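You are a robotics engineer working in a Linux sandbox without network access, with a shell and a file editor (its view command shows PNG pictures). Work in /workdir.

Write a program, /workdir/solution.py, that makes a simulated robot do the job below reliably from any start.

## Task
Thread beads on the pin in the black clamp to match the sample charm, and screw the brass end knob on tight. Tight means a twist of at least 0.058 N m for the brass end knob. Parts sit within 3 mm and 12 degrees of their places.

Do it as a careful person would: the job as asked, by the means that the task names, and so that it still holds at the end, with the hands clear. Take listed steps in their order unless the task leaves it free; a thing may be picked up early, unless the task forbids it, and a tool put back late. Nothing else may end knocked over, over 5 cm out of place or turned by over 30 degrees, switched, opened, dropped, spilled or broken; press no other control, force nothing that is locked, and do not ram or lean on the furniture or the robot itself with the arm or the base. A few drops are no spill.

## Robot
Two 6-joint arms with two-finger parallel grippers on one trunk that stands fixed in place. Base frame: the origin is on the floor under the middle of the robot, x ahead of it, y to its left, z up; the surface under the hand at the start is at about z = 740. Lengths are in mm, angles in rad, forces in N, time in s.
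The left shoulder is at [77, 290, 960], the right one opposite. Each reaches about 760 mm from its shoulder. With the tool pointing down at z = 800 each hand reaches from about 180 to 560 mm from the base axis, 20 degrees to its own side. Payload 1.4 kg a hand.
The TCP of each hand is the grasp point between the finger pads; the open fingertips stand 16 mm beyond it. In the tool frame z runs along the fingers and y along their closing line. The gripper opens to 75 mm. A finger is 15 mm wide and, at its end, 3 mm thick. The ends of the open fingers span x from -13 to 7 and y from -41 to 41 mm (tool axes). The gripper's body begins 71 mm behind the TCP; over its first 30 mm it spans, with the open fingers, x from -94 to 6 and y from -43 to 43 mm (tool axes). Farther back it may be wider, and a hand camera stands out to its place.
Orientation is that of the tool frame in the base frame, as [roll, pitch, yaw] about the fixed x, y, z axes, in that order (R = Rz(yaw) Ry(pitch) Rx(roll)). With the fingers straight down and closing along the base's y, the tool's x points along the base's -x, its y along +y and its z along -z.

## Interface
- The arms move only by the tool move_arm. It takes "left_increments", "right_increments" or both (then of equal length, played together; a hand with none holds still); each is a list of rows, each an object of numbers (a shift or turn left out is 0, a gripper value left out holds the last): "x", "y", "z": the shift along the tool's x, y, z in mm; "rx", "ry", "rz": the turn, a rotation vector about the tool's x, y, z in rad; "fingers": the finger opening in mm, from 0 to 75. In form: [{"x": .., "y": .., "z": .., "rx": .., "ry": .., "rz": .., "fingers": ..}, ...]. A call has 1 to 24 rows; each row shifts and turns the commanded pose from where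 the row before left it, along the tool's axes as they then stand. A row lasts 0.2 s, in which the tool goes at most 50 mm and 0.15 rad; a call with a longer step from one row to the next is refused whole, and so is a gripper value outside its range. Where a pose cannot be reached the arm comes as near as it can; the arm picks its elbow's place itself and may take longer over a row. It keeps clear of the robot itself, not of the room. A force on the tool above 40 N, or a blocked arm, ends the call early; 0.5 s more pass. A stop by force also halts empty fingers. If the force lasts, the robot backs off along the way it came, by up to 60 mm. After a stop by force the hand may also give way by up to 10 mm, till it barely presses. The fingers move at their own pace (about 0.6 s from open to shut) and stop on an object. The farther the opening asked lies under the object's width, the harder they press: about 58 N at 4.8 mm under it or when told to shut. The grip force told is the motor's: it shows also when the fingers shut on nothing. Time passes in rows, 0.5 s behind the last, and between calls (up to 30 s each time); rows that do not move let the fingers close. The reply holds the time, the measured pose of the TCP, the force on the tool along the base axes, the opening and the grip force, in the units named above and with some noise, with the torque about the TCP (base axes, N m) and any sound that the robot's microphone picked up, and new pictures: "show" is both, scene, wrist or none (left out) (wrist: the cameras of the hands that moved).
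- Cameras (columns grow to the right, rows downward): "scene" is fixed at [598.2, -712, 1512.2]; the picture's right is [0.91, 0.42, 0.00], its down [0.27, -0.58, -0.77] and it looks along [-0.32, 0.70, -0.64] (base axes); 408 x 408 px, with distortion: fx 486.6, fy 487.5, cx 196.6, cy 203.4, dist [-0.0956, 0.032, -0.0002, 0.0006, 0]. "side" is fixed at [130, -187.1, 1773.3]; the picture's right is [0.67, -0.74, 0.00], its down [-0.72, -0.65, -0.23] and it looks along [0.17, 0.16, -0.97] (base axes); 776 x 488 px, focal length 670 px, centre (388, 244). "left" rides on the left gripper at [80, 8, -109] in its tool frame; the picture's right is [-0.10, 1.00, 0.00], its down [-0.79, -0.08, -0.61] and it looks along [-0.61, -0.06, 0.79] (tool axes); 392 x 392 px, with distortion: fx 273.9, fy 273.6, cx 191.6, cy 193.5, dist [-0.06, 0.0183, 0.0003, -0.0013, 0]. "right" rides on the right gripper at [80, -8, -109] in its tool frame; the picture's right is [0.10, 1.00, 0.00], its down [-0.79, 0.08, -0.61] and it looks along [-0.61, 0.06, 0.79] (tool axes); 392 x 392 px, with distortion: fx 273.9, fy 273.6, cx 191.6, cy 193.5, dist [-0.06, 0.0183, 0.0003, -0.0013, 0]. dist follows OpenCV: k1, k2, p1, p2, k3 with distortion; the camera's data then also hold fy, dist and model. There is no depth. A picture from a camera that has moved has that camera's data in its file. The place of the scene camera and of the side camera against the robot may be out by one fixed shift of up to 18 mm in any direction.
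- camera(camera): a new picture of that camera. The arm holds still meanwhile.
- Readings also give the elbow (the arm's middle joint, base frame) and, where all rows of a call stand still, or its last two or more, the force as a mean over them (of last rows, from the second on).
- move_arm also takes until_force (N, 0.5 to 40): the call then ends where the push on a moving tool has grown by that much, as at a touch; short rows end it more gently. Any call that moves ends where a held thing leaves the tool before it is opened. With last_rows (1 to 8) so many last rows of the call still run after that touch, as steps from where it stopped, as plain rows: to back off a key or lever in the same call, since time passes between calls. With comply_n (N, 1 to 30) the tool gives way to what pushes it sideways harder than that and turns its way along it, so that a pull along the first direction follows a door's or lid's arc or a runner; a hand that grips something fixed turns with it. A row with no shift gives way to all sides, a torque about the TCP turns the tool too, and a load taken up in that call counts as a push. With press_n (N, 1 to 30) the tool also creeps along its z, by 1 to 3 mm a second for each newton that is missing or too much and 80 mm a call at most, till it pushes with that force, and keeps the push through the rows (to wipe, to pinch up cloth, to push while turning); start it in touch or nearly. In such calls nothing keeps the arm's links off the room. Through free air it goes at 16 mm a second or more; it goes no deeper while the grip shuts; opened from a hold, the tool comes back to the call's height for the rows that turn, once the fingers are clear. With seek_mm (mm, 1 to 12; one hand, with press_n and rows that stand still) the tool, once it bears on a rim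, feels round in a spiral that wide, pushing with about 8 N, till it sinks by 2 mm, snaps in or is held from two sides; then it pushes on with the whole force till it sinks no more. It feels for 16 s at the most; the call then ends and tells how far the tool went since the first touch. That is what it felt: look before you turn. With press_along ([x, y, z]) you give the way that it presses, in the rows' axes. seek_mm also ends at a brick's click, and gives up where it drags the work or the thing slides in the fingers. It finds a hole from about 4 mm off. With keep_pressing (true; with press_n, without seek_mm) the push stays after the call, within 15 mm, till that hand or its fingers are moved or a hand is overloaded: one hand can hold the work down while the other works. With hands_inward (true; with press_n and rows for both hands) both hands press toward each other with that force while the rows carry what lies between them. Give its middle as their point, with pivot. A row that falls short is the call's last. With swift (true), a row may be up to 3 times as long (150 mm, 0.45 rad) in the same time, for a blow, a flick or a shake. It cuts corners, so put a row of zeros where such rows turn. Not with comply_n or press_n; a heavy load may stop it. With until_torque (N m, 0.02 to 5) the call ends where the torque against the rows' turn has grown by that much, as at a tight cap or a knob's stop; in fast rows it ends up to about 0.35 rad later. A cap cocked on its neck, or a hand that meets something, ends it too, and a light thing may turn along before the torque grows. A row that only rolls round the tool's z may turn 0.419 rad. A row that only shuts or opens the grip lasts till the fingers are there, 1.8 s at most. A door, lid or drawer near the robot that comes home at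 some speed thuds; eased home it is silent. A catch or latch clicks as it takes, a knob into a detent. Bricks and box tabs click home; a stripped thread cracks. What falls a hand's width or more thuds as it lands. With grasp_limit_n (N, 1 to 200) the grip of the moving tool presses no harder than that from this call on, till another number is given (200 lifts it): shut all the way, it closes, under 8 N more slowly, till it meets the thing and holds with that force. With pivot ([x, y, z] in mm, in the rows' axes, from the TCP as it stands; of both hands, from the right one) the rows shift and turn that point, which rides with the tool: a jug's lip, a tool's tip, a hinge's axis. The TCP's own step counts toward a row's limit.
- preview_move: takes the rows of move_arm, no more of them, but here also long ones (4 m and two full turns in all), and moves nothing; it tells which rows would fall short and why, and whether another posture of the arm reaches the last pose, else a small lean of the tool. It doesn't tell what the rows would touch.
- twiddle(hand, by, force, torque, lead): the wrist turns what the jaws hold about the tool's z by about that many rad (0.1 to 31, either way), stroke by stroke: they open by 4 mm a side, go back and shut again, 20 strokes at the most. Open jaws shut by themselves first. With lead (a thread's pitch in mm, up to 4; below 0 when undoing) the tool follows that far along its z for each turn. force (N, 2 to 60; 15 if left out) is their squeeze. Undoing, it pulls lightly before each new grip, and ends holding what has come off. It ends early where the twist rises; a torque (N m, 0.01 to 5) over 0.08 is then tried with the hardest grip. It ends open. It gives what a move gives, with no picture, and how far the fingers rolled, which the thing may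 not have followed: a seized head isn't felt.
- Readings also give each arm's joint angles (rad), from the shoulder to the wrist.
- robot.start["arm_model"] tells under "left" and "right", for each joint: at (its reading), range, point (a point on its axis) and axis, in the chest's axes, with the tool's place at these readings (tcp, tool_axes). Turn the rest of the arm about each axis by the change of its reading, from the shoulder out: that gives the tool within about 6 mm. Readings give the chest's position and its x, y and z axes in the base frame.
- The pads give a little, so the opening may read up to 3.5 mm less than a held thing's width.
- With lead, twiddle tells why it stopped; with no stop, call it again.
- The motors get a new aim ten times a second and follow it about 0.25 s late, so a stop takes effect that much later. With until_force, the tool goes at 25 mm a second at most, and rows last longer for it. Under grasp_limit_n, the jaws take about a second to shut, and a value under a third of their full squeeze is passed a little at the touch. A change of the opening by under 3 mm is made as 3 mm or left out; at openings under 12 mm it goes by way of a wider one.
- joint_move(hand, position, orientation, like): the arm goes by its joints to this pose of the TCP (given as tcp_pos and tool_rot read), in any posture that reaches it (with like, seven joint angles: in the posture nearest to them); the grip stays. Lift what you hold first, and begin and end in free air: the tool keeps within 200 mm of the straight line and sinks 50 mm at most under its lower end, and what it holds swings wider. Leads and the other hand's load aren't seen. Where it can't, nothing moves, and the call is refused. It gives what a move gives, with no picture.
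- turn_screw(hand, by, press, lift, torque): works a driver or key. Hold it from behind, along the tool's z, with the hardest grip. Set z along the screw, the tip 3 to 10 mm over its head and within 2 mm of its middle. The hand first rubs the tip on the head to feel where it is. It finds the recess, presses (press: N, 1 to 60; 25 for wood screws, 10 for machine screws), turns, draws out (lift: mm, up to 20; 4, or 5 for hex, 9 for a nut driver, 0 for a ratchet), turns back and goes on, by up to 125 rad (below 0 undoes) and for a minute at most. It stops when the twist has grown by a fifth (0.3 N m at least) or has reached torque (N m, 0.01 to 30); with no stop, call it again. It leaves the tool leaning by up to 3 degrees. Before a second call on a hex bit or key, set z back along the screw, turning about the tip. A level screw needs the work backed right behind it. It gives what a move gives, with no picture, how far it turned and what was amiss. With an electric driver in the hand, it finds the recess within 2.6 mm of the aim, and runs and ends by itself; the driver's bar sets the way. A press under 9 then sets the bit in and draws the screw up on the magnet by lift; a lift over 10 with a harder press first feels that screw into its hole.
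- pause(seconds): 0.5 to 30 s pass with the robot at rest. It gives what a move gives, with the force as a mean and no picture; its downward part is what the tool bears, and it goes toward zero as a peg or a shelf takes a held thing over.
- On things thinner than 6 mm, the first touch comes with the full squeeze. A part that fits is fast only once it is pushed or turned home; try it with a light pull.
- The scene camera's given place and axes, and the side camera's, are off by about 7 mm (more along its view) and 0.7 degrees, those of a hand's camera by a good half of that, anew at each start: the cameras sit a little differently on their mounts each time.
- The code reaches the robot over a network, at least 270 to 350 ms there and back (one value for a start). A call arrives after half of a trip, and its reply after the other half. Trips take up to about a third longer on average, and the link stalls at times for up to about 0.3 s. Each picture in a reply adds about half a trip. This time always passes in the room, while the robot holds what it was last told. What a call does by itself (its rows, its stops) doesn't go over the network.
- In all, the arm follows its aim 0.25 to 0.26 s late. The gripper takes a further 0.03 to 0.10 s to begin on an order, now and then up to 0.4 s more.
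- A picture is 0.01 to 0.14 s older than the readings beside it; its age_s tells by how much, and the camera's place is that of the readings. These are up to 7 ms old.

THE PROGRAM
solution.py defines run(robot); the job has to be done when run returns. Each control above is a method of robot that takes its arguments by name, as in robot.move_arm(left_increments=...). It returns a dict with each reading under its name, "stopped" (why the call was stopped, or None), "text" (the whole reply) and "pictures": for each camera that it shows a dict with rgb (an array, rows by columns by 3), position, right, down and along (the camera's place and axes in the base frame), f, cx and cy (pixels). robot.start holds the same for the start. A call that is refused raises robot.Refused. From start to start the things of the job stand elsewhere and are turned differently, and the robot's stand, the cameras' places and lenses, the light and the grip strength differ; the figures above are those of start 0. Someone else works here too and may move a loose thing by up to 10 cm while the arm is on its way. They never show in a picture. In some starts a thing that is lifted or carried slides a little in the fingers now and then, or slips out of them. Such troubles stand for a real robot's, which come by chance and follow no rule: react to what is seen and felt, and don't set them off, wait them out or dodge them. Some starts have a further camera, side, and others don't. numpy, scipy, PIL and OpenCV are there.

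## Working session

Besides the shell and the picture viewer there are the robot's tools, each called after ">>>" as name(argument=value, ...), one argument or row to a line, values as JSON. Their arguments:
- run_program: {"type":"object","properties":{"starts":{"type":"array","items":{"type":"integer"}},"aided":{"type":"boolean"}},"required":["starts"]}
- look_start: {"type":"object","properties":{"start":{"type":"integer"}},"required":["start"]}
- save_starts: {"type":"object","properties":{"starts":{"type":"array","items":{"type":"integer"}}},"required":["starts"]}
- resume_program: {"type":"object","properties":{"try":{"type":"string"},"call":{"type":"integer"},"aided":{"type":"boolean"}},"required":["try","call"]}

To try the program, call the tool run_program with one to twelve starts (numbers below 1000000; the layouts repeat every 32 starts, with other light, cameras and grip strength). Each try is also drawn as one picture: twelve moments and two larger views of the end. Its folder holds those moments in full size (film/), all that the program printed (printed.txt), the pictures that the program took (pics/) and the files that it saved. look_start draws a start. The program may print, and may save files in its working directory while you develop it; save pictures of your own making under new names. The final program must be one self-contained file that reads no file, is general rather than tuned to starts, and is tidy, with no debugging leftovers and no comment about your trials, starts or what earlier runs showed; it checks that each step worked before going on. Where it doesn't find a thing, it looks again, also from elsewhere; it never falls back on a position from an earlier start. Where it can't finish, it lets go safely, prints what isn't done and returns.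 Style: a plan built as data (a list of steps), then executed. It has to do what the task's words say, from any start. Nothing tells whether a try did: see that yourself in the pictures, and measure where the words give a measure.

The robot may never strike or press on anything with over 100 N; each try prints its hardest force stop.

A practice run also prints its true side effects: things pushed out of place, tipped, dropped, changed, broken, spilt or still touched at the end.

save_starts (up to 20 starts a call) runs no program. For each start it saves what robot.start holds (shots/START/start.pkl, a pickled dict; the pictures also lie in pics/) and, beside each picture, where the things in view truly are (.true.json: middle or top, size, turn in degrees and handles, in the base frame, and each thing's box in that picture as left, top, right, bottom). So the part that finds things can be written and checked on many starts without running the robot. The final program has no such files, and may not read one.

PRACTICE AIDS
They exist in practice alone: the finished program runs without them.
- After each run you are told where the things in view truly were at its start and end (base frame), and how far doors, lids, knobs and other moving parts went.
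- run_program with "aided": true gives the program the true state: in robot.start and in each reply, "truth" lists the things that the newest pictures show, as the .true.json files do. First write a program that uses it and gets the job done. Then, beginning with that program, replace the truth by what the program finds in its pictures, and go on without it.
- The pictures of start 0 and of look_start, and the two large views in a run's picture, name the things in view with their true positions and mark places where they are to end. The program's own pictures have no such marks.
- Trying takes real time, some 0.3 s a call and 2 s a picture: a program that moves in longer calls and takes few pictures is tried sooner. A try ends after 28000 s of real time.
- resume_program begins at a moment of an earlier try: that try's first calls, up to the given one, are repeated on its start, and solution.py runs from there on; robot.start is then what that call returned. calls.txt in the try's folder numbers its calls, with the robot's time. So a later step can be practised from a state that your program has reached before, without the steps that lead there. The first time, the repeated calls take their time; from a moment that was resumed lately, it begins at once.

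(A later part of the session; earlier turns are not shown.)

```bash
cd /workdir; cat src/c_arm.py src/d_view.py
```

```text
# ---------------------------------------------------------------- moving an arm

FRICTION = deg([0.33, 1.05, 1.05, 0.8, 0.8, 0.75])   # by this much a moving joint trails its aim
JERK = deg([0.08, 0.2, 0.5, 0.2, 0.2, 0.2])          # scatter of a joint's smallest steps
PLAY = deg([0.14, 0.05, 0.04, 0.03, 0.15, 0.10])     # slack between motor and link
WIDE = 75.0


class Arm:
    """One arm, driven in joint space, with its friction fed forward."""

    def __init__(self, robot, name):
        self.robot, self.name, self.side = robot, name, SIDES[name]
        self.errors = np.zeros(15)   # joint offsets, base shift, camera turn, camera shift
        self.table_tint = None
        self.opening = WIDE
        self.play = np.zeros(6)
        self.joints = self.command = self.read_joints(robot.start)
        self.reply = robot.start
        self.camera_place = np.array([80.0, 7.7 * self.side, -109.0])
        self.camera_axes = turn(2, deg(90 + 5.57 * self.side)) @ turn(0, deg(-37.68))

    def read_joints(self, reply):
        axes = Rotation.from_euler("xyz", reply[f"{self.name}_tool_rot"]).as_matrix()
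        return inverse(self.side, np.array(reply[f"{self.name}_tcp_pos"], float), axes)

    def reading(self, key):
        return self.reply[f"{self.name}_{key}"]

    def pose(self, joints=None):
        """The true TCP pose at these joint readings, or now."""
        joints = self.joints + self.play if joints is None else joints
        place, axes = forward(self.side, joints + self.errors[:6])
        return place + self.errors[6:9], axes

    def point(self, held, joints=None):
        """Where a point given in tool axes truly is."""
        place, axes = self.pose(joints)
        return place + axes @ held

    def solve(self, point, axes, held=np.zeros(3)):
        """Joint readings that bring the tool point held to point."""
        return inverse(self.side, point - axes @ held - self.errors[6:9], axes) - self.errors[:6]

    def mount(self):
        """The camera's true place and axes in the tool frame."""
        twist = Rotation.from_rotvec(self.errors[9:12]).as_matrix()
        return self.camera_place + self.errors[12:], self.camera_axes @ twist

    def camera(self, joints=None):
        place, axes = self.pose(joints)
        offset, twist = self.mount()
        return place + axes @ offset, axes @ twist

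    def take(self, reply, via=None):
        """Note a reply's readings; via is a waypoint passed shortly before the end."""
        joints = self.read_joints(reply)
        for before, after in itertools.pairwise([self.joints, joints] if via is None else [self.joints, via, joints]):
            moved = np.sign(after - before) * np.maximum(np.abs(after - before) - deg(0.1), 0)
            self.play = np.clip(self.play - moved, -PLAY, PLAY)
        self.joints, self.reply = joints, reply

    def jump(self, joints):
        """Go by the robot's own joint move, which also tells us its aim anew."""
        place, axes = forward(self.side, joints)
        self.take(self.robot.joint_move(hand=self.name, position=place.tolist(),
                                        orientation=Rotation.from_matrix(axes).as_euler("xyz").tolist()))
        self.command = np.array(joints)

    def rows(self, waypoints, step):
        """The rows that lead the aim through joint waypoints, at most step mm each."""
        rows = []
        for goal in waypoints:
            goal = np.clip(goal, LOWEST + 0.005, HIGHEST - 0.005)
            places, axes = forward(self.side, np.linspace(self.command, goal, 9))
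            far = np.linalg.norm(np.diff(places, axis=0), axis=1).max() / step
            turned = Rotation.from_matrix(axes[:-1].swapaxes(1, 2) @ axes[1:]).magnitude().max() / 0.13
            count = max(1, int(np.ceil(8 * max(far, turned))))
            places, axes = forward(self.side, np.linspace(self.command, goal, count + 1))
            for i in range(count):
                shift = (places[i + 1] - places[i]) @ axes[i]
                twist = Rotation.from_matrix(axes[i].T @ axes[i + 1]).as_rotvec()
                rows.append(dict(zip(("x", "y", "z", "rx", "ry", "rz"), [*shift.tolist(), *twist.tolist()])))
            self.command = goal
        return rows

    def send(self, rows, via=None, **options):
        for first in range(0, len(rows), 24):
            reply = self.robot.move_arm(**{f"{self.name}_increments": rows[first:first + 24]}, **options)
            if reply["stopped"] or first + 24 >= len(rows):
                self.take(reply, via)
            if reply["stopped"]:
                self.jump(self.joints)
                raise Trouble(f"the {self.name} arm was stopped: {reply['stopped']}")
        if np.abs(self.command - self.joints).max() > deg(7):
            self.jump(self.joints)
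            raise Trouble(f"the {self.name} arm did not get where it was sent")

    def follow(self, path, step=35.0, bias=0.0, lead=FRICTION, **options):
        """Run along joint waypoints, each joint led by its friction while it moves."""
        path = np.vstack([self.joints, path])
        aims = []
        for start, goal in itertools.pairwise(path):
            ahead = lead * np.clip((goal - start) / deg(0.25), -1, 1) + bias
            aims.append(goal + ahead)
        rows = self.rows(aims, step) + [{}, {}]
        self.send(rows, via=path[-2] if len(path) > 3 else None, **options)

    def line(self, point, axes, held=np.zeros(3), step=20.0):
        """Carry the tool point held to point along a straight line."""
        start = self.point(held)
        count = int(np.linalg.norm(point - start) / step) + 1
        now = self.pose()[1]
        twist = Rotation.from_matrix(now.T @ axes).as_rotvec()
        shares = np.linspace(0, 1, count + 1)[1:, None]
        path = self.solve(start + shares * (point - start),
                          now @ Rotation.from_rotvec(shares * twist).as_matrix(), held)
        if joint_room(path).min() < 0:
            raise Trouble(f"the {self.name} arm cannot reach there")
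        self.follow(path, step * 1.5)

    def slopes(self, held):
        """How the tool point held moves with each joint: 3 by 6, mm per rad."""
        return (self.point(held, self.joints + 1e-4 * np.eye(6)) - self.point(held, self.joints)).T / 1e-4

    def settle(self, point, held=np.zeros(3), within=(1.0, 1.0, 1.0), tries=6):
        """Creep up to point by as few joints as will do, for a joint that sticks does not stray.

        within is the error allowed along x, y and z, or a matrix that maps an error to its share of what is allowed.
        """
        scale = np.diag(1 / np.array(within)) if np.ndim(within) == 1 else within
        last = np.zeros(6)
        for _ in range(tries):
            miss = scale @ (point - self.point(held))
            if np.linalg.norm(miss) < 1:
                return True
            step = fewest_joints(scale @ self.slopes(held), miss)
            way = np.sign(step)
            strain = np.where(way * last > 0, way * (self.command - self.joints), 0)
            goal = self.joints + step + way * np.clip(strain, 0.9 * FRICTION, 2.2 * FRICTION)
            self.send(self.rows(np.linspace(self.command, goal, 3)[1:], 20) + [{}, {}])
            last = way
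        return np.linalg.norm(scale @ (point - self.point(held))) < 1

    def relax(self):
        """Take the strain off the joints without moving."""
        self.send(self.rows([self.joints], 30) + [{}])

    def fingers(self, opening, force=None):
        """Open or shut the grip; returns the opening that it gets to."""
        options = {} if force is None else {"grasp_limit_n": force}
        self.send(self.rows([self.joints], 30) + [{"fingers": opening}], **options)
        self.opening = opening or self.reading("width")
        return self.reading("width")

    def look(self):
        return View(self, self.robot.camera(camera=self.name)["pictures"][self.name])


def fewest_joints(slopes, miss):
    """The joint step that best makes up miss, given each moving joint's jerk."""
    best, least = None, np.inf
    for count in (1, 2, 3):
        for chosen in map(list, itertools.combinations(range(5), count)):
            part = slopes[:, chosen]
            angles = np.linalg.solve(part.T @ part + np.eye(count) / deg(2.5) ** 2, part.T @ miss)
            cost = (np.sum((miss - part @ angles) ** 2) + np.sum((part * JERK[chosen]) ** 2) * 0.5
                    + np.sum((angles / deg(2.5)) ** 2))
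            if cost < least:
                best, least = np.zeros(6), cost
                best[chosen] = angles
    return best


# ---------------------------------------------------------------- pictures

COLOURS = ("red", "teal", "blue", "gold", "cream")


def through_lens(lens, local):
    """Pixels of points given in a camera's axes."""
    depth = np.maximum(local[..., 2], 1.0)
    x, y = np.clip(local[..., 0] / depth, -2, 2), np.clip(local[..., 1] / depth, -2, 2)
    k1, k2, p1, p2, k3 = lens.get("dist", np.zeros(5))
    r = x * x + y * y
    gain = 1 + r * (k1 + r * (k2 + r * k3))
    return np.stack([lens["cx"] + lens["f"] * (x * gain + 2 * p1 * x * y + p2 * (r + 2 * x * x)),
                     lens["cy"] + lens.get("fy", lens["f"]) * (y * gain + p1 * (r + 2 * y * y) + 2 * p2 * x * y)], -1)


def sample(image, pixels, outside=None):
    """An image's values at pixels, between grid points too."""
    if image.ndim == 3:
        return np.stack([sample(image[..., k], pixels, outside) for k in range(image.shape[2])], -1)
    edge = {"mode": "nearest"} if outside is None else {"cval": outside}
    return map_coordinates(image, [pixels[..., 1], pixels[..., 0]], order=1, output=np.float32, **edge)


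def fill_hull(image, pixels, value):
    hull = cv2.convexHull(np.round(pixels * 8).astype(np.int32))
    cv2.fillConvexPoly(image, hull, value, shift=3)


def disc(radius):
    return cv2.getStructuringElement(cv2.MORPH_ELLIPSE, (2 * radius + 1, 2 * radius + 1))


@dataclass(eq=False)
class Blob:
    """A patch of one colour that may be a part."""
    view: "View"
    colour: str
    pixel: np.ndarray
    hull: np.ndarray
    on_board: bool
    yellowness: float

    @property
    def height(self):
        return (BOARD if self.on_board else TABLE) + 9

    @cached_property
    def bearing(self):
        return self.view.bearings(self.pixel[None])[0]

    def place(self):
        return self.view.on_level(self.pixel[None], self.height)[0]

    def size(self):
        """The diameter, in mm, of a disc that looks as large."""
        far = np.linalg.norm(self.place() - self.view.camera()[0])
        return 2 * np.sqrt(cv2.contourArea(self.hull) / np.pi * self.bearing[2] ** 3) * far / self.view.lens["f"]


class View:
    """A hand camera's picture. Colours are log ratios to the table's, which shade does not change."""

    def __init__(self, arm, picture):
        self.arm, self.lens, self.opening = arm, picture, arm.opening
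        self.rgb = np.asarray(picture["rgb"], np.float32)
        given = np.column_stack([picture[k] for k in ("right", "down", "along")])
        axes = Rotation.from_matrix(given).as_matrix() @ arm.camera_axes.T
        self.joints = inverse(arm.side, picture["position"] - axes @ arm.camera_place, axes) + arm.play

    def camera(self):
        return self.arm.camera(self.joints)

    def project(self, points):
        place, axes = self.camera()
        return through_lens(self.lens, (points - place) @ axes)

    def bearings(self, pixels):
        """Unit directions of pixels, in the camera's axes."""
        lens = self.lens
        matrix = np.array([[lens["f"], 0, lens["cx"]], [0, lens.get("fy", lens["f"]), lens["cy"]], [0, 0, 1]])
        flat = cv2.undistortPoints(np.asarray(pixels, float).reshape(-1, 1, 2), matrix,
                                   np.array(lens.get("dist", np.zeros(5)), float))[:, 0]
        return unit(np.column_stack([flat, np.ones(len(flat))]))

    def rays(self, pixels):
        return self.bearings(pixels) @ self.camera()[1].T

    def on_level(self, pixels, height):
        """Where pixels' rays meet a level plane."""
        place, rays = self.camera()[0], self.rays(pixels)
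        return place + rays * ((height - place[2]) / np.minimum(rays[:, 2], -0.02))[:, None]

    def hand_mask(self, margin):
        """Pixels that the hand itself covers, or nearly."""
        mask = np.zeros(self.rgb.shape[:2], np.uint8)
        place, axes = self.arm.mount()
        for piece in hand_pieces(round(self.opening))[:5]:
            between = (piece[:, None] + np.linspace(0, 1, 4)[:, None, None, None] * (piece - piece[:, None]))
            fill_hull(mask, through_lens(self.lens, (between.reshape(-1, 3) - place) @ axes), 1)
        return cv2.dilate(mask, disc(margin)) > 0

    @cached_property
    def free(self):
        return ~self.hand_mask(4)

    @cached_property
    def light(self):
        return cv2.GaussianBlur(self.rgb, (0, 0), 0.7).max(2)

    @cached_property
    def raw_tint(self):
        logs = np.log(cv2.GaussianBlur(self.rgb, (0, 0), 0.9) + 4)
        return logs[..., ::2] - logs[..., 1:2]

    @cached_property
    def masks(self):
        """Which pixels have which colour."""
        red, blue = np.moveaxis(self.raw_tint - self.arm.table_tint, -1, 0)
        table = (red > -0.12) & (red < 0.05) & (np.abs(blue) < 0.16) & (self.light > 35) & self.free
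        bright = np.median(self.light[table]) if table.any() else 150.0
        lit = self.light > 0.14 * bright
        masks = {"red": (red > 0.58) & (blue > -0.3),
                 "teal": (red < -0.2) & (blue < 0.3),
                 "blue": (blue > 0.3) & (red < 0.1) & (blue > 0.3 + red),
                 "gold": (blue < -0.2) & (blue < -0.08 - 1.25 * red),
                 "cream": (red > 0.055) & (red < 0.22) & (blue > -0.14) & (blue < 0.13) & (self.light > 0.3 * bright),
                 "board": (red > 0.22) & (red < 0.58) & (blue < 0.05) & (blue > -0.08 - 1.25 * red)}
        masks = {name: mask & lit for name, mask in masks.items()}
        return {**masks, "table": table, "black": (self.light < 0.42 * bright) & (red > -0.02) & (red < 0.2) & (blue > 0)}

    @cached_property
    def blobs(self):
        """The bead-sized patches of colour that lie whole on the table or a board."""
        found = []
        for colour in COLOURS:
            mask = self.masks[colour].astype(np.uint8)
            if colour in ("gold", "cream"):
                mask = cv2.morphologyEx(cv2.morphologyEx(mask, cv2.MORPH_CLOSE, disc(1)), cv2.MORPH_OPEN, disc(2))
            for contour in cv2.findContours(mask, cv2.RETR_EXTERNAL, cv2.CHAIN_APPROX_SIMPLE)[0]:
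                blob = self.blob(colour, cv2.convexHull(contour)) if 20 < cv2.contourArea(contour) < 4000 else None
                if blob and 10 < blob.size() < 30 and in_work_area(blob.place()):
                    found.append(blob)
        return found

    def blob(self, colour, hull):
        moments = cv2.moments(hull)
        inside = cv2.fillConvexPoly(np.zeros(self.light.shape, np.uint8), hull, 1)
        near = cv2.dilate(inside, disc(3)) > 0
        ring = (cv2.dilate(inside, disc(6)) > 0) & ~near & self.free
        length, width = sorted(cv2.minAreaRect(hull)[1], reverse=True)
        cut = near[[0, -1]].any() or near[:, [0, -1]].any() or self.hand_mask(0)[inside > 0].any()
        if cut or length > 2.1 * width + 2 or ring.sum() < 10:
            return None
        table, board = self.masks["table"][ring].mean(), self.masks["board"][ring].mean()
        if table + board < 0.62:
            return None
        yellowness = self.arm.table_tint[1] - np.percentile(self.raw_tint[inside > 0, 1], 25)
        return Blob(self, colour, np.array([moments["m10"], moments["m01"]]) / moments["m00"], hull,
                    board > 0.55 * table, yellowness)


def in_work_area(points):
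    return ((points[..., :2] > WORK_AREA[0]) & (points[..., :2] < WORK_AREA[1])).all(-1)


def table_tint(views):
    """The table's colour to this camera: the commonest in the middle of the work area."""
    grid = box(np.arange(280, 600, 8), np.arange(-220, 220, 8), [TABLE])
    tints = []
    for view in views:
        pixels = view.project(grid)
        seen = sample(view.free & (view.light > 50) & (view.light < 250), pixels, 0) > 0.9
        tints.append(sample(view.raw_tint, pixels[seen]))
    tints = np.vstack(tints)
    greenest = tints[tints[:, 0] < np.percentile(tints[:, 0], 70)]
    return np.median(greenest, axis=0)


# ---------------------------------------------------------------- learning the arms' errors

TIP_MARKS = np.array([[3.0, -39.0, 13.0], [3.0, 39.0, 13.0]])   # the open fingertips' ends, as seen
ERROR_SPREAD = np.r_[deg([0.5, 0.6, 0.6, 2.5, 1.5, 2.0]), [12, 8, 8], deg([0.6] * 3), [4, 4, 4]]


def fingertips(views):
    """Pixels of the two open fingertips, from pictures in which only the fingers stand still."""
    arm = views[0].arm
    brightest = np.sort([view.rgb[..., 1] for view in views], axis=0)[-2]
    tips = []
    for column, row in through_lens(views[0].lens, (TIP_MARKS - arm.camera_place) @ arm.camera_axes).astype(int):
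        patch = brightest[row - 24:row + 30, column - 30:column + 30]
        dark, light = np.percentile(patch, 3), np.percentile(patch, 65)
        cover = np.clip((light - patch) / (light - dark) * 1.6 - 0.3, 0, 1)
        _, labels = cv2.connectedComponents((cover > 0.5).astype(np.uint8))
        cover *= cv2.dilate((labels == np.bincount(labels[-1], cover[-1] > 0.5).argmax()).astype(np.uint8), disc(2))
        above = np.cumsum(cover.sum(1))
        cover *= np.clip((60 - above) / np.maximum(cover.sum(1), 1e-3) + 1, 0, 1)[:, None]
        rows, columns = np.indices(cover.shape)
        tips.append([column - 30 + np.average(columns, weights=cover), row - 24 + np.average(rows, weights=cover)])
    return np.array(tips)


def calibrate(arms, views):
    """Choose the arms' errors so that all pictures agree on where the parts and the fingertips are."""
    own = {arm: [view for view in views if view.arm is arm] for arm in arms}
    blobs = {arm: [blob for view in own[arm] for blob in view.blobs] for arm in arms}
    tips = {arm: fingertips([view for view in own[arm] if view.opening == WIDE]) for arm in arms}
    every = [blob for arm in arms for blob in blobs[arm]]
    pairs = np.array([(i, j) for (i, a), (j, b) in itertools.combinations(enumerate(every), 2)
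                      if a.colour == b.colour and a.view is not b.view]).reshape(-1, 2)
    if len(pairs) < 20:
        raise Trouble("too few beads are in sight")
    joints = {arm: np.array([blob.view.joints for blob in blobs[arm]]).reshape(-1, 6) for arm in arms}
    bearings = {arm: np.array([blob.bearing for blob in blobs[arm]]).reshape(-1, 3) for arm in arms}
    heights = np.array([blob.height for blob in every])
    middle = {arm: inverse(arm.side, np.array([380, 150 * arm.side, 850]), aim(0, 0)) for arm in arms}

    def places(errors):
        starts, rays = [], []
        for arm, part in zip(arms, errors.reshape(len(arms), -1)):
            arm.errors = part
            place, axes = arm.camera(joints[arm])
            starts.append(place)
            rays.append(np.einsum("nij,nj->ni", axes, bearings[arm]))
        starts, rays = np.vstack(starts), np.vstack(rays)
        far = (heights - starts[:, 2]) / rays[:, 2]
        return (starts + far[:, None] * rays)[:, :2], far / -rays[:, 2] / 450

    def misfit(errors, chosen, weights):
        spots = places(errors)[0]
        terms = [((spots[chosen[:, 0]] - spots[chosen[:, 1]]) * weights[:, None]).ravel()]
        for arm in arms:
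            place, axes = arm.mount()
            terms += [arm.errors / ERROR_SPREAD,
                      (arm.pose(middle[arm])[0] - forward(arm.side, middle[arm])[0]) / 5,
                      (through_lens(own[arm][0].lens, (TIP_MARKS - place) @ axes) - tips[arm]).ravel() / 0.4]
        return np.concatenate(terms)

    errors = np.concatenate([arm.errors for arm in arms])
    for width in (40, 30, 20, 14, 10, 7, 5, 4, 3, 3):
        spots, blur = places(errors)
        apart = np.linalg.norm(spots[pairs[:, 0]] - spots[pairs[:, 1]], axis=1)
        scatter = np.hypot(blur[pairs[:, 0]], blur[pairs[:, 1]])
        kept = apart < 3 * width
        weights = 1 / (1 + (apart / width) ** 2) / np.hypot(scatter, width / 4) / 2
        errors = least_squares(misfit, errors, args=(pairs[kept], weights[kept]), max_nfev=2,
                               x_scale=np.tile(ERROR_SPREAD, len(arms))).x
    places(errors)
```

```bash
cd /workdir; cat dev/off.py dev/data.py dev/mock.py dev/arm.py dev/build.py dev/t10.py; cat dev/summ.txt | head -40
```

```text
"""offline helpers"""
import core as C, numpy as np, glob, cv2, pickle, time
from data import loadpic, truth, start
np.set_printoptions(precision=2,suppress=True,linewidth=200)
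class Fake:
    def __init__(s,n): s.start=start(n%32)
def arms(n):
    r=Fake(n); return [C.Arm(r,h) for h in C.SIDES]
def views(run,A,sel=slice(1,None)):
    V=[]
    for a in A:
        for f in sorted(glob.glob(f'{run}/pics/*_{a.name}.png'))[sel]:
            v=C.View(a,loadpic(f)); moved=v.joints-a.joints; a.play=np.clip(a.play-moved,-C.PLAY,C.PLAY); a.joints=v.joints.copy(); v.joints=v.joints+a.play; a_play=a.play; a.play=np.zeros(6); V.append(v)
    return V
COL=dict(red=(255,0,0),teal=(0,255,200),blue=(0,0,255),gold=(255,255,0),cream=(255,0,255))
def draw(v,k=1):
    im=v.rgb.astype(np.uint8).copy()
    cs=cv2.findContours(v.hand_mask(0).astype(np.uint8),cv2.RETR_LIST,cv2.CHAIN_APPROX_NONE)[0]; cv2.drawContours(im,cs,-1,(0,255,0),1)
    for b in v.blobs: cv2.circle(im,tuple(int(x) for x in b.pixel),14,COL[b.colour],1)
    return im
def mont(ims,n,f='/workdir/dev/m.png',k=1):
    ims=[cv2.resize(i,None,fx=k,fy=k,interpolation=cv2.INTER_CUBIC) for i in ims]
    h=max(i.shape[0] for i in ims); w=max(i.shape[1] for i in ims)
    ims=[np.pad(i,((0,h-i.shape[0]),(0,w-i.shape[1]),(0,0))) for i in ims]
    while len(ims)%n: ims.append(ims[0]*0)
    cv2.imwrite(f,np.vstack([np.hstack(ims[i:i+n]) for i in range(0,len(ims),n)])[...,::-1])
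import json, glob, os, cv2, numpy as np, pickle
from kin import *
from cam import *
def loadpic(f):
    c=json.load(open(f[:-4]+'.json')); c['rgb']=cv2.imread(f)[...,::-1].copy(); c['file']=f; return c
def start(s): return pickle.load(open(f'/workdir/shots/{s}/start.pkl','rb'))
def truth(s):
    T={}
    for f in glob.glob(f'/workdir/shots/{s}/pics/*.true.json'):
        j=json.load(open(f)); j=j if isinstance(j,list) else j.get('things',j)
        for t in j: T[t['name']]=t
    return T
def mount(h):
    r=start(0); p,R=pose(r,h); c=r['pictures'][h]
    return R.T@(np.array(c['position'])-p), R.T@ortho(axes(c))
"""dry run of a trial program against a robot that only follows its commands"""
import sys, importlib.util, os, pickle
sys.path.insert(0,'/workdir/dev')
from kin import *
class Mock:
    class Refused(Exception): pass
    def __init__(s,n):
        s.start=pickle.load(open(f'/workdir/shots/{n}/start.pkl','rb')); s.p={h:pose(s.start,h) for h in SIDE}; s.n=0
        import data; s.start['truth']=list(data.truth(n).values())
    def rep(s):
        s.n+=1; r=dict(s.start); r['stopped']=None
        for h in SIDE: r[h+'_tcp_pos']=list(s.p[h][0]); r[h+'_tool_rot']=list(Rot.from_matrix(s.p[h][1]).as_euler('xyz')); r[h+'_mean force']=[0,0,0]
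        return r
    def joint_move(s,hand,position,orientation): s.p[hand]=(np.array(position),Rot.from_euler('xyz',orientation).as_matrix()); return s.rep()
    def move_arm(s,**k):
        for h in SIDE:
            rows=k.get(h+'_increments')
            if rows is None: continue
            assert 1<=len(rows)<=24
            for w in rows:
                p,R=s.p[h]; d=np.array([w.get(c,0) for c in 'xyz']); v=np.array([w.get(c,0) for c in ('rx','ry','rz')])
                assert np.linalg.norm(d)<=50 and np.linalg.norm(v)<=0.15,(d,v)
                s.p[h]=(p+R@d,R@Rot.from_rotvec(v).as_matrix())
        return s.rep()
    def camera(s,**k): return s.rep()
    def pause(s,**k): return s.rep()
    def preview_move(s,**k): return s.rep()
if __name__=='__main__':
    sp=importlib.util.spec_from_file_location('sol','/workdir/solution.py'); m=importlib.util.module_from_spec(sp); sp.loader.exec_module(m)
    os.makedirs('/tmp/mock',exist_ok=True); os.chdir('/tmp/mock')
    for n in sys.argv[1:]:
        r=Mock(int(n)); m.run(r); print('mock',n,'calls',r.n)
from kin import *
import pickle, time
np.set_printoptions(precision=2,suppress=True,linewidth=200)
class Arm:
    def __init__(s,robot,h,log):
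        s.robot,s.h,s.log=robot,h,log; s.r=robot.start; s.cmd=pose(s.r,h)
    def note(s,r,tag=''):
        s.r=r; s.log.append((tag,s.h,s.cmd,r)); return r
    def q(s): return ik(s.h,*pose(s.r,s.h))
    def jmove(s,p,R):
        r=s.robot.joint_move(hand=s.h,position=[float(v) for v in p],orientation=[float(v) for v in Rot.from_matrix(R).as_euler('xyz')])
        s.cmd=(np.array(p,float),R); return s.note(r,'j')
    def rows(s,p,R,step=30,turn=0.12,n=1):
        p0,R0=s.cmd; p=np.array(p,float)
        a0,a1=ik(s.h,p0,R0),ik(s.h,p,R)
        assert margin(s.h,a1)>0,('unreachable',p,a1)
        rv=Rot.from_matrix(R0.T@R).as_rotvec()
        n=int(max(n,np.ceil(np.linalg.norm(p-p0)/step),np.ceil(np.linalg.norm(rv)/turn)))
        rows=[]
        for i in range(n):
            pn,Rn=fk(s.h,a0+(a1-a0)*(i+1)/n)
            rows.append({k:float(v) for k,v in zip(('x','y','z','rx','ry','rz'),np.r_[R0.T@(pn-p0),Rot.from_matrix(R0.T@Rn).as_rotvec()])}); p0,R0=pn,Rn
        s.cmd=(p,R); return rows
    def send(s,rows,show='none',tag='',**kw):
        return s.note(s.robot.move_arm(**{s.h+'_increments':rows},show=show,**kw),tag)
    def go(s,p,R,fingers=None,show='none',still=0,step=30,tag='',**kw):
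        rows=s.rows(p,R,step)
        if fingers is not None: rows[0]['fingers']=fingers
        return s.send(rows+[{}]*still,show,tag,**kw)
BAND=np.radians([0.33,1.05,1.05,0.8,0.8,0.75])
def settle(A,at,tol=np.radians(0.15),n=4,show='none',joints=range(6),verbose=False):
    h=A.h; lead=BAND.copy(); mask=np.zeros(6,bool); mask[list(joints)]=True
    for i in range(n):
        q=A.q(); e=(at-q)*mask; mv=np.abs(e)>tol
        if not mv.any(): break
        c=np.where(mv,at+np.sign(e)*lead,q)
        rows=A.rows(*fk(h,c),step=12,turn=0.05)
        A.send(rows[:22]+[{},{}])
        q2=A.q(); e2=at-q2
        if verbose: print('   settle',np.degrees(e),'->',np.degrees(e2))
        lead=np.where(mv&(np.sign(e2)==np.sign(e)),lead+np.minimum(np.abs(e2),np.radians(.3)),BAND*0.9)
    A.send(A.rows(*fk(h,A.q())),show=show)
def reach(A,p,R,**k): settle(A,ik(A.h,p,R),**k); e=pose(A.r,A.h)[0]-p; print('reach',np.array(p),'err',e); return e
def tr(r,name):
    for t in r.get('truth',[]):
        if t['name']==name: return t
def st(r,name):
    t=tr(r,name); return t and (t['centre'],t['yaw'],t['tilt'])
def brief(r,h): return [l for l in r['text'].split('\n') if not(l.startswith('right' if h=='left' else 'left') or l.startswith('chest') or 'elbow' in l or 'joint' in l[:12])]
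def follow(A,Q,band=BAND,show='none',still=2,**kw):
    h=A.h; Q=np.array(Q); V=np.gradient(Q,axis=0); rows=[]
    for q,v in zip(Q,V): rows+=A.rows(*fk(h,q+band*np.clip(v/np.radians(0.15),-1,1)),step=45,turn=0.145)
    while len(rows)>22: A.send(rows[:22],**kw); rows=rows[22:]
    return A.send(rows+[{}]*still,show=show,**kw)
def watchdog(seconds):
    import signal, os, threading
    def kill():
        print('WATCHDOG',flush=True); os._exit(3)
    def soft(*a): raise TimeoutError('watchdog')
    try: signal.signal(signal.SIGALRM,soft); signal.alarm(int(seconds))
    except ValueError: print('no alarm')
    t=threading.Timer(seconds+30,kill); t.daemon=True; t.start()
import glob,sys
src=''.join(open(f).read() for f in sorted(glob.glob('/workdir/src/[a-z]_*.py')))
open('/workdir/dev/core.py','w').write(src.rstrip()+'\n')
from off import *
ims=[]
for s in (0,1,3,5):
    A=arms(s); V=views(f'../runs/011_start{s}',A,slice(1,13)); T=truth(s)
    t=time.process_time()
    for a in A: a.table_tint=C.table_tint([v for v in V if v.arm is a])
    nb=sum(len(v.blobs) for v in V); t1=time.process_time()
    C.calibrate(A,V); print('==',s,nb,'%.1f %.1f'%(t1-t,time.process_time()-t1))
    for a in A: print(a.table_tint,np.degrees(a.errors[:6]),a.errors[6:9],np.degrees(a.errors[9:12]),a.errors[12:],C.fingertips([v for v in V if v.arm is a]).ravel())
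    B=[b for v in V for b in v.blobs]; P=np.array([b.place() for b in B]); used=np.zeros(len(B),bool)
    for n,t in T.items():
        if n.endswith('bead') or 'knob' in n:
            m=np.linalg.norm(P[:,:2]-t['centre'][:2],axis=1)<15; used|=m; bs=[b for b,k in zip(B,m) if k]
            if bs: print('  %-18s'%n,m.sum(),(P[m]-t['centre']).mean(0),P[m].std(0),set(b.colour for b in bs),'size %.1f %.1f'%(np.mean([b.size() for b in bs]),np.std([b.size() for b in bs])),'yel %.2f'%np.median([b.yellowness for b in bs]))
    print('  stray',[(b.colour,p[:2].round().tolist()) for b,p,u in zip(B,P,used) if not u])
    ims+=[draw(v) for v in V[2::6]]
mont(ims,4)
== 0 [] True [303.8, 135.4, 1002.4] [270.4, -453.0, 998.9] [-0.0, -0.0, 960.1] scene [ 598.2 -712.  1512.2]
    blue cube bead [305.0, 41.0, 748.0] [16.0, 16.0, 16.0] -146.0 0 [740.0, 756.0] []
    brass end knob [435.0, 24.0, 748.0] [17.0, 17.0, 17.0] -98.0 0 [740.0, 757.0] []
    charm pin [365.0, 20.0, 826.0] [18.0, 12.0, 148.0] -90.0 0 [752.0, 900.0] []
    cream cube bead [498.0, -46.0, 748.0] [16.0, 16.0, 16.0] 33.0 0 [740.0, 756.0] []
    cream round bead [180.0, -127.0, 749.0] [22.0, 22.0, 19.0] 121.0 0 [740.0, 759.0] []
    pale bead board [335.0, 185.0, 747.0] [104.0, 152.0, 15.0] -90.0 0 [740.0, 755.0] []
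    red cube bead [287.0, 161.0, 756.0] [16.0, 16.0, 16.0] -90.0 0 [748.0, 764.0] []
    red round bead [217.0, 83.0, 749.0] [22.0, 22.0, 19.0] -153.0 0 [740.0, 759.0] []
    sample charm [496.0, 92.0, 825.0] [60.0, 50.0, 171.0] -57.0 0 [740.0, 911.0] []
    teal barrel bead [538.0, -77.0, 751.0] [15.0, 15.0, 22.0] -58.0 0 [740.0, 762.0] []
    teal round bead [335.0, 161.0, 757.0] [22.0, 22.0, 19.0] -90.0 0 [748.0, 767.0] []
    yellow round bead [575.0, 92.0, 749.0] [22.0, 22.0, 19.0] 38.0 0 [740.0, 759.0] []
== 1 [] True [301.6, 135.9, 1002.5] [265.2, -71.4, 1002.5] [0.1, -0.1, 960.0] scene [ 165.  -652.6 1315.7]
    blue barrel bead [355.0, -35.0, 759.0] [15.0, 15.0, 22.0] -55.0 0 [748.0, 770.0] []
    blue cube bead [306.0, 70.0, 748.0] [16.0, 16.0, 16.0] 124.0 0 [740.0, 756.0] []
    brass end knob [393.0, 87.0, 748.0] [17.0, 17.0, 17.0] 31.0 0 [740.0, 757.0] []
    charm pin [465.0, 70.0, 826.0] [18.0, 12.0, 148.0] -90.0 0 [752.0, 900.0] []
    cream cube bead [274.0, 206.0, 748.0] [16.0, 16.0, 16.0] 13.0 0 [740.0, 756.0] []
    cream round bead [506.0, -1.0, 749.0] [22.0, 22.0, 19.0] -57.0 0 [740.0, 759.0] []
    dark bead board [369.0, -54.0, 747.0] [104.0, 152.0, 15.0] -55.0 0 [740.0, 755.0] []
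    pale bead board [435.0, 235.0, 747.0] [104.0, 152.0, 15.0] -90.0 0 [740.0, 755.0] []
    red cube bead [387.0, 211.0, 756.0] [16.0, 16.0, 16.0] -90.0 0 [748.0, 764.0] []
    red round bead [573.0, -132.0, 749.0] [22.0, 22.0, 19.0] 62.0 0 [740.0, 759.0] []
    sample charm [577.0, 163.0, 825.0] [60.0, 50.0, 171.0] -65.0 0 [740.0, 911.0] []
    teal barrel bead [392.0, 7.0, 759.0] [15.0, 15.0, 22.0] -178.0 0 [748.0, 770.0] []
    teal round bead [435.0, 211.0, 757.0] [22.0, 22.0, 19.0] -90.0 0 [748.0, 767.0] []
    yellow round bead [595.0, 96.0, 749.0] [22.0, 22.0, 19.0] 25.0 0 [740.0, 759.0] []
== 2 [] True [280.2, 181.7, 1001.2] [251.5, -98.8, 1028.2] [-0.0, -0.1, 959.9] scene [-131.   607.4 1348.5]
    blue barrel bead [385.0, -21.0, 759.0] [15.0, 15.0, 22.0] -90.0 0 [748.0, 770.0] []
    blue cube bead [536.0, 78.0, 748.0] [16.0, 16.0, 16.0] -109.0 0 [740.0, 756.0] []
    brass end knob [595.0, 87.0, 748.0] [17.0, 17.0, 17.0] -36.0 0 [740.0, 757.0] []
    charm pin [415.0, 120.0, 826.0] [18.0, 12.0, 148.0] -90.0 0 [752.0, 900.0] []
    cream cube bead [499.0, 298.0, 748.0] [16.0, 16.0, 16.0] 127.0 0 [740.0, 756.0] []
    cream round bead [403.0, -145.0, 749.0] [22.0, 22.0, 19.0] 40.0 0 [740.0, 759.0] []
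    dark bead board [385.0, -45.0, 747.0] [104.0, 152.0, 15.0] -90.0 0 [740.0, 755.0] []
    pale bead board [385.0, 285.0, 747.0] [104.0, 152.0, 15.0] -90.0 0 [740.0, 755.0] []
    red cube bead [337.0, 261.0, 756.0] [16.0, 16.0, 16.0] -90.0 0 [748.0, 764.0] []
    red round bead [493.0, 34.0, 749.0] [22.0, 22.0, 19.0] 100.0 0 [740.0, 759.0] []
    sample charm [513.0, 215.0, 825.0] [60.0, 50.0, 171.0] -91.0 0 [740.0, 911.0] []
```

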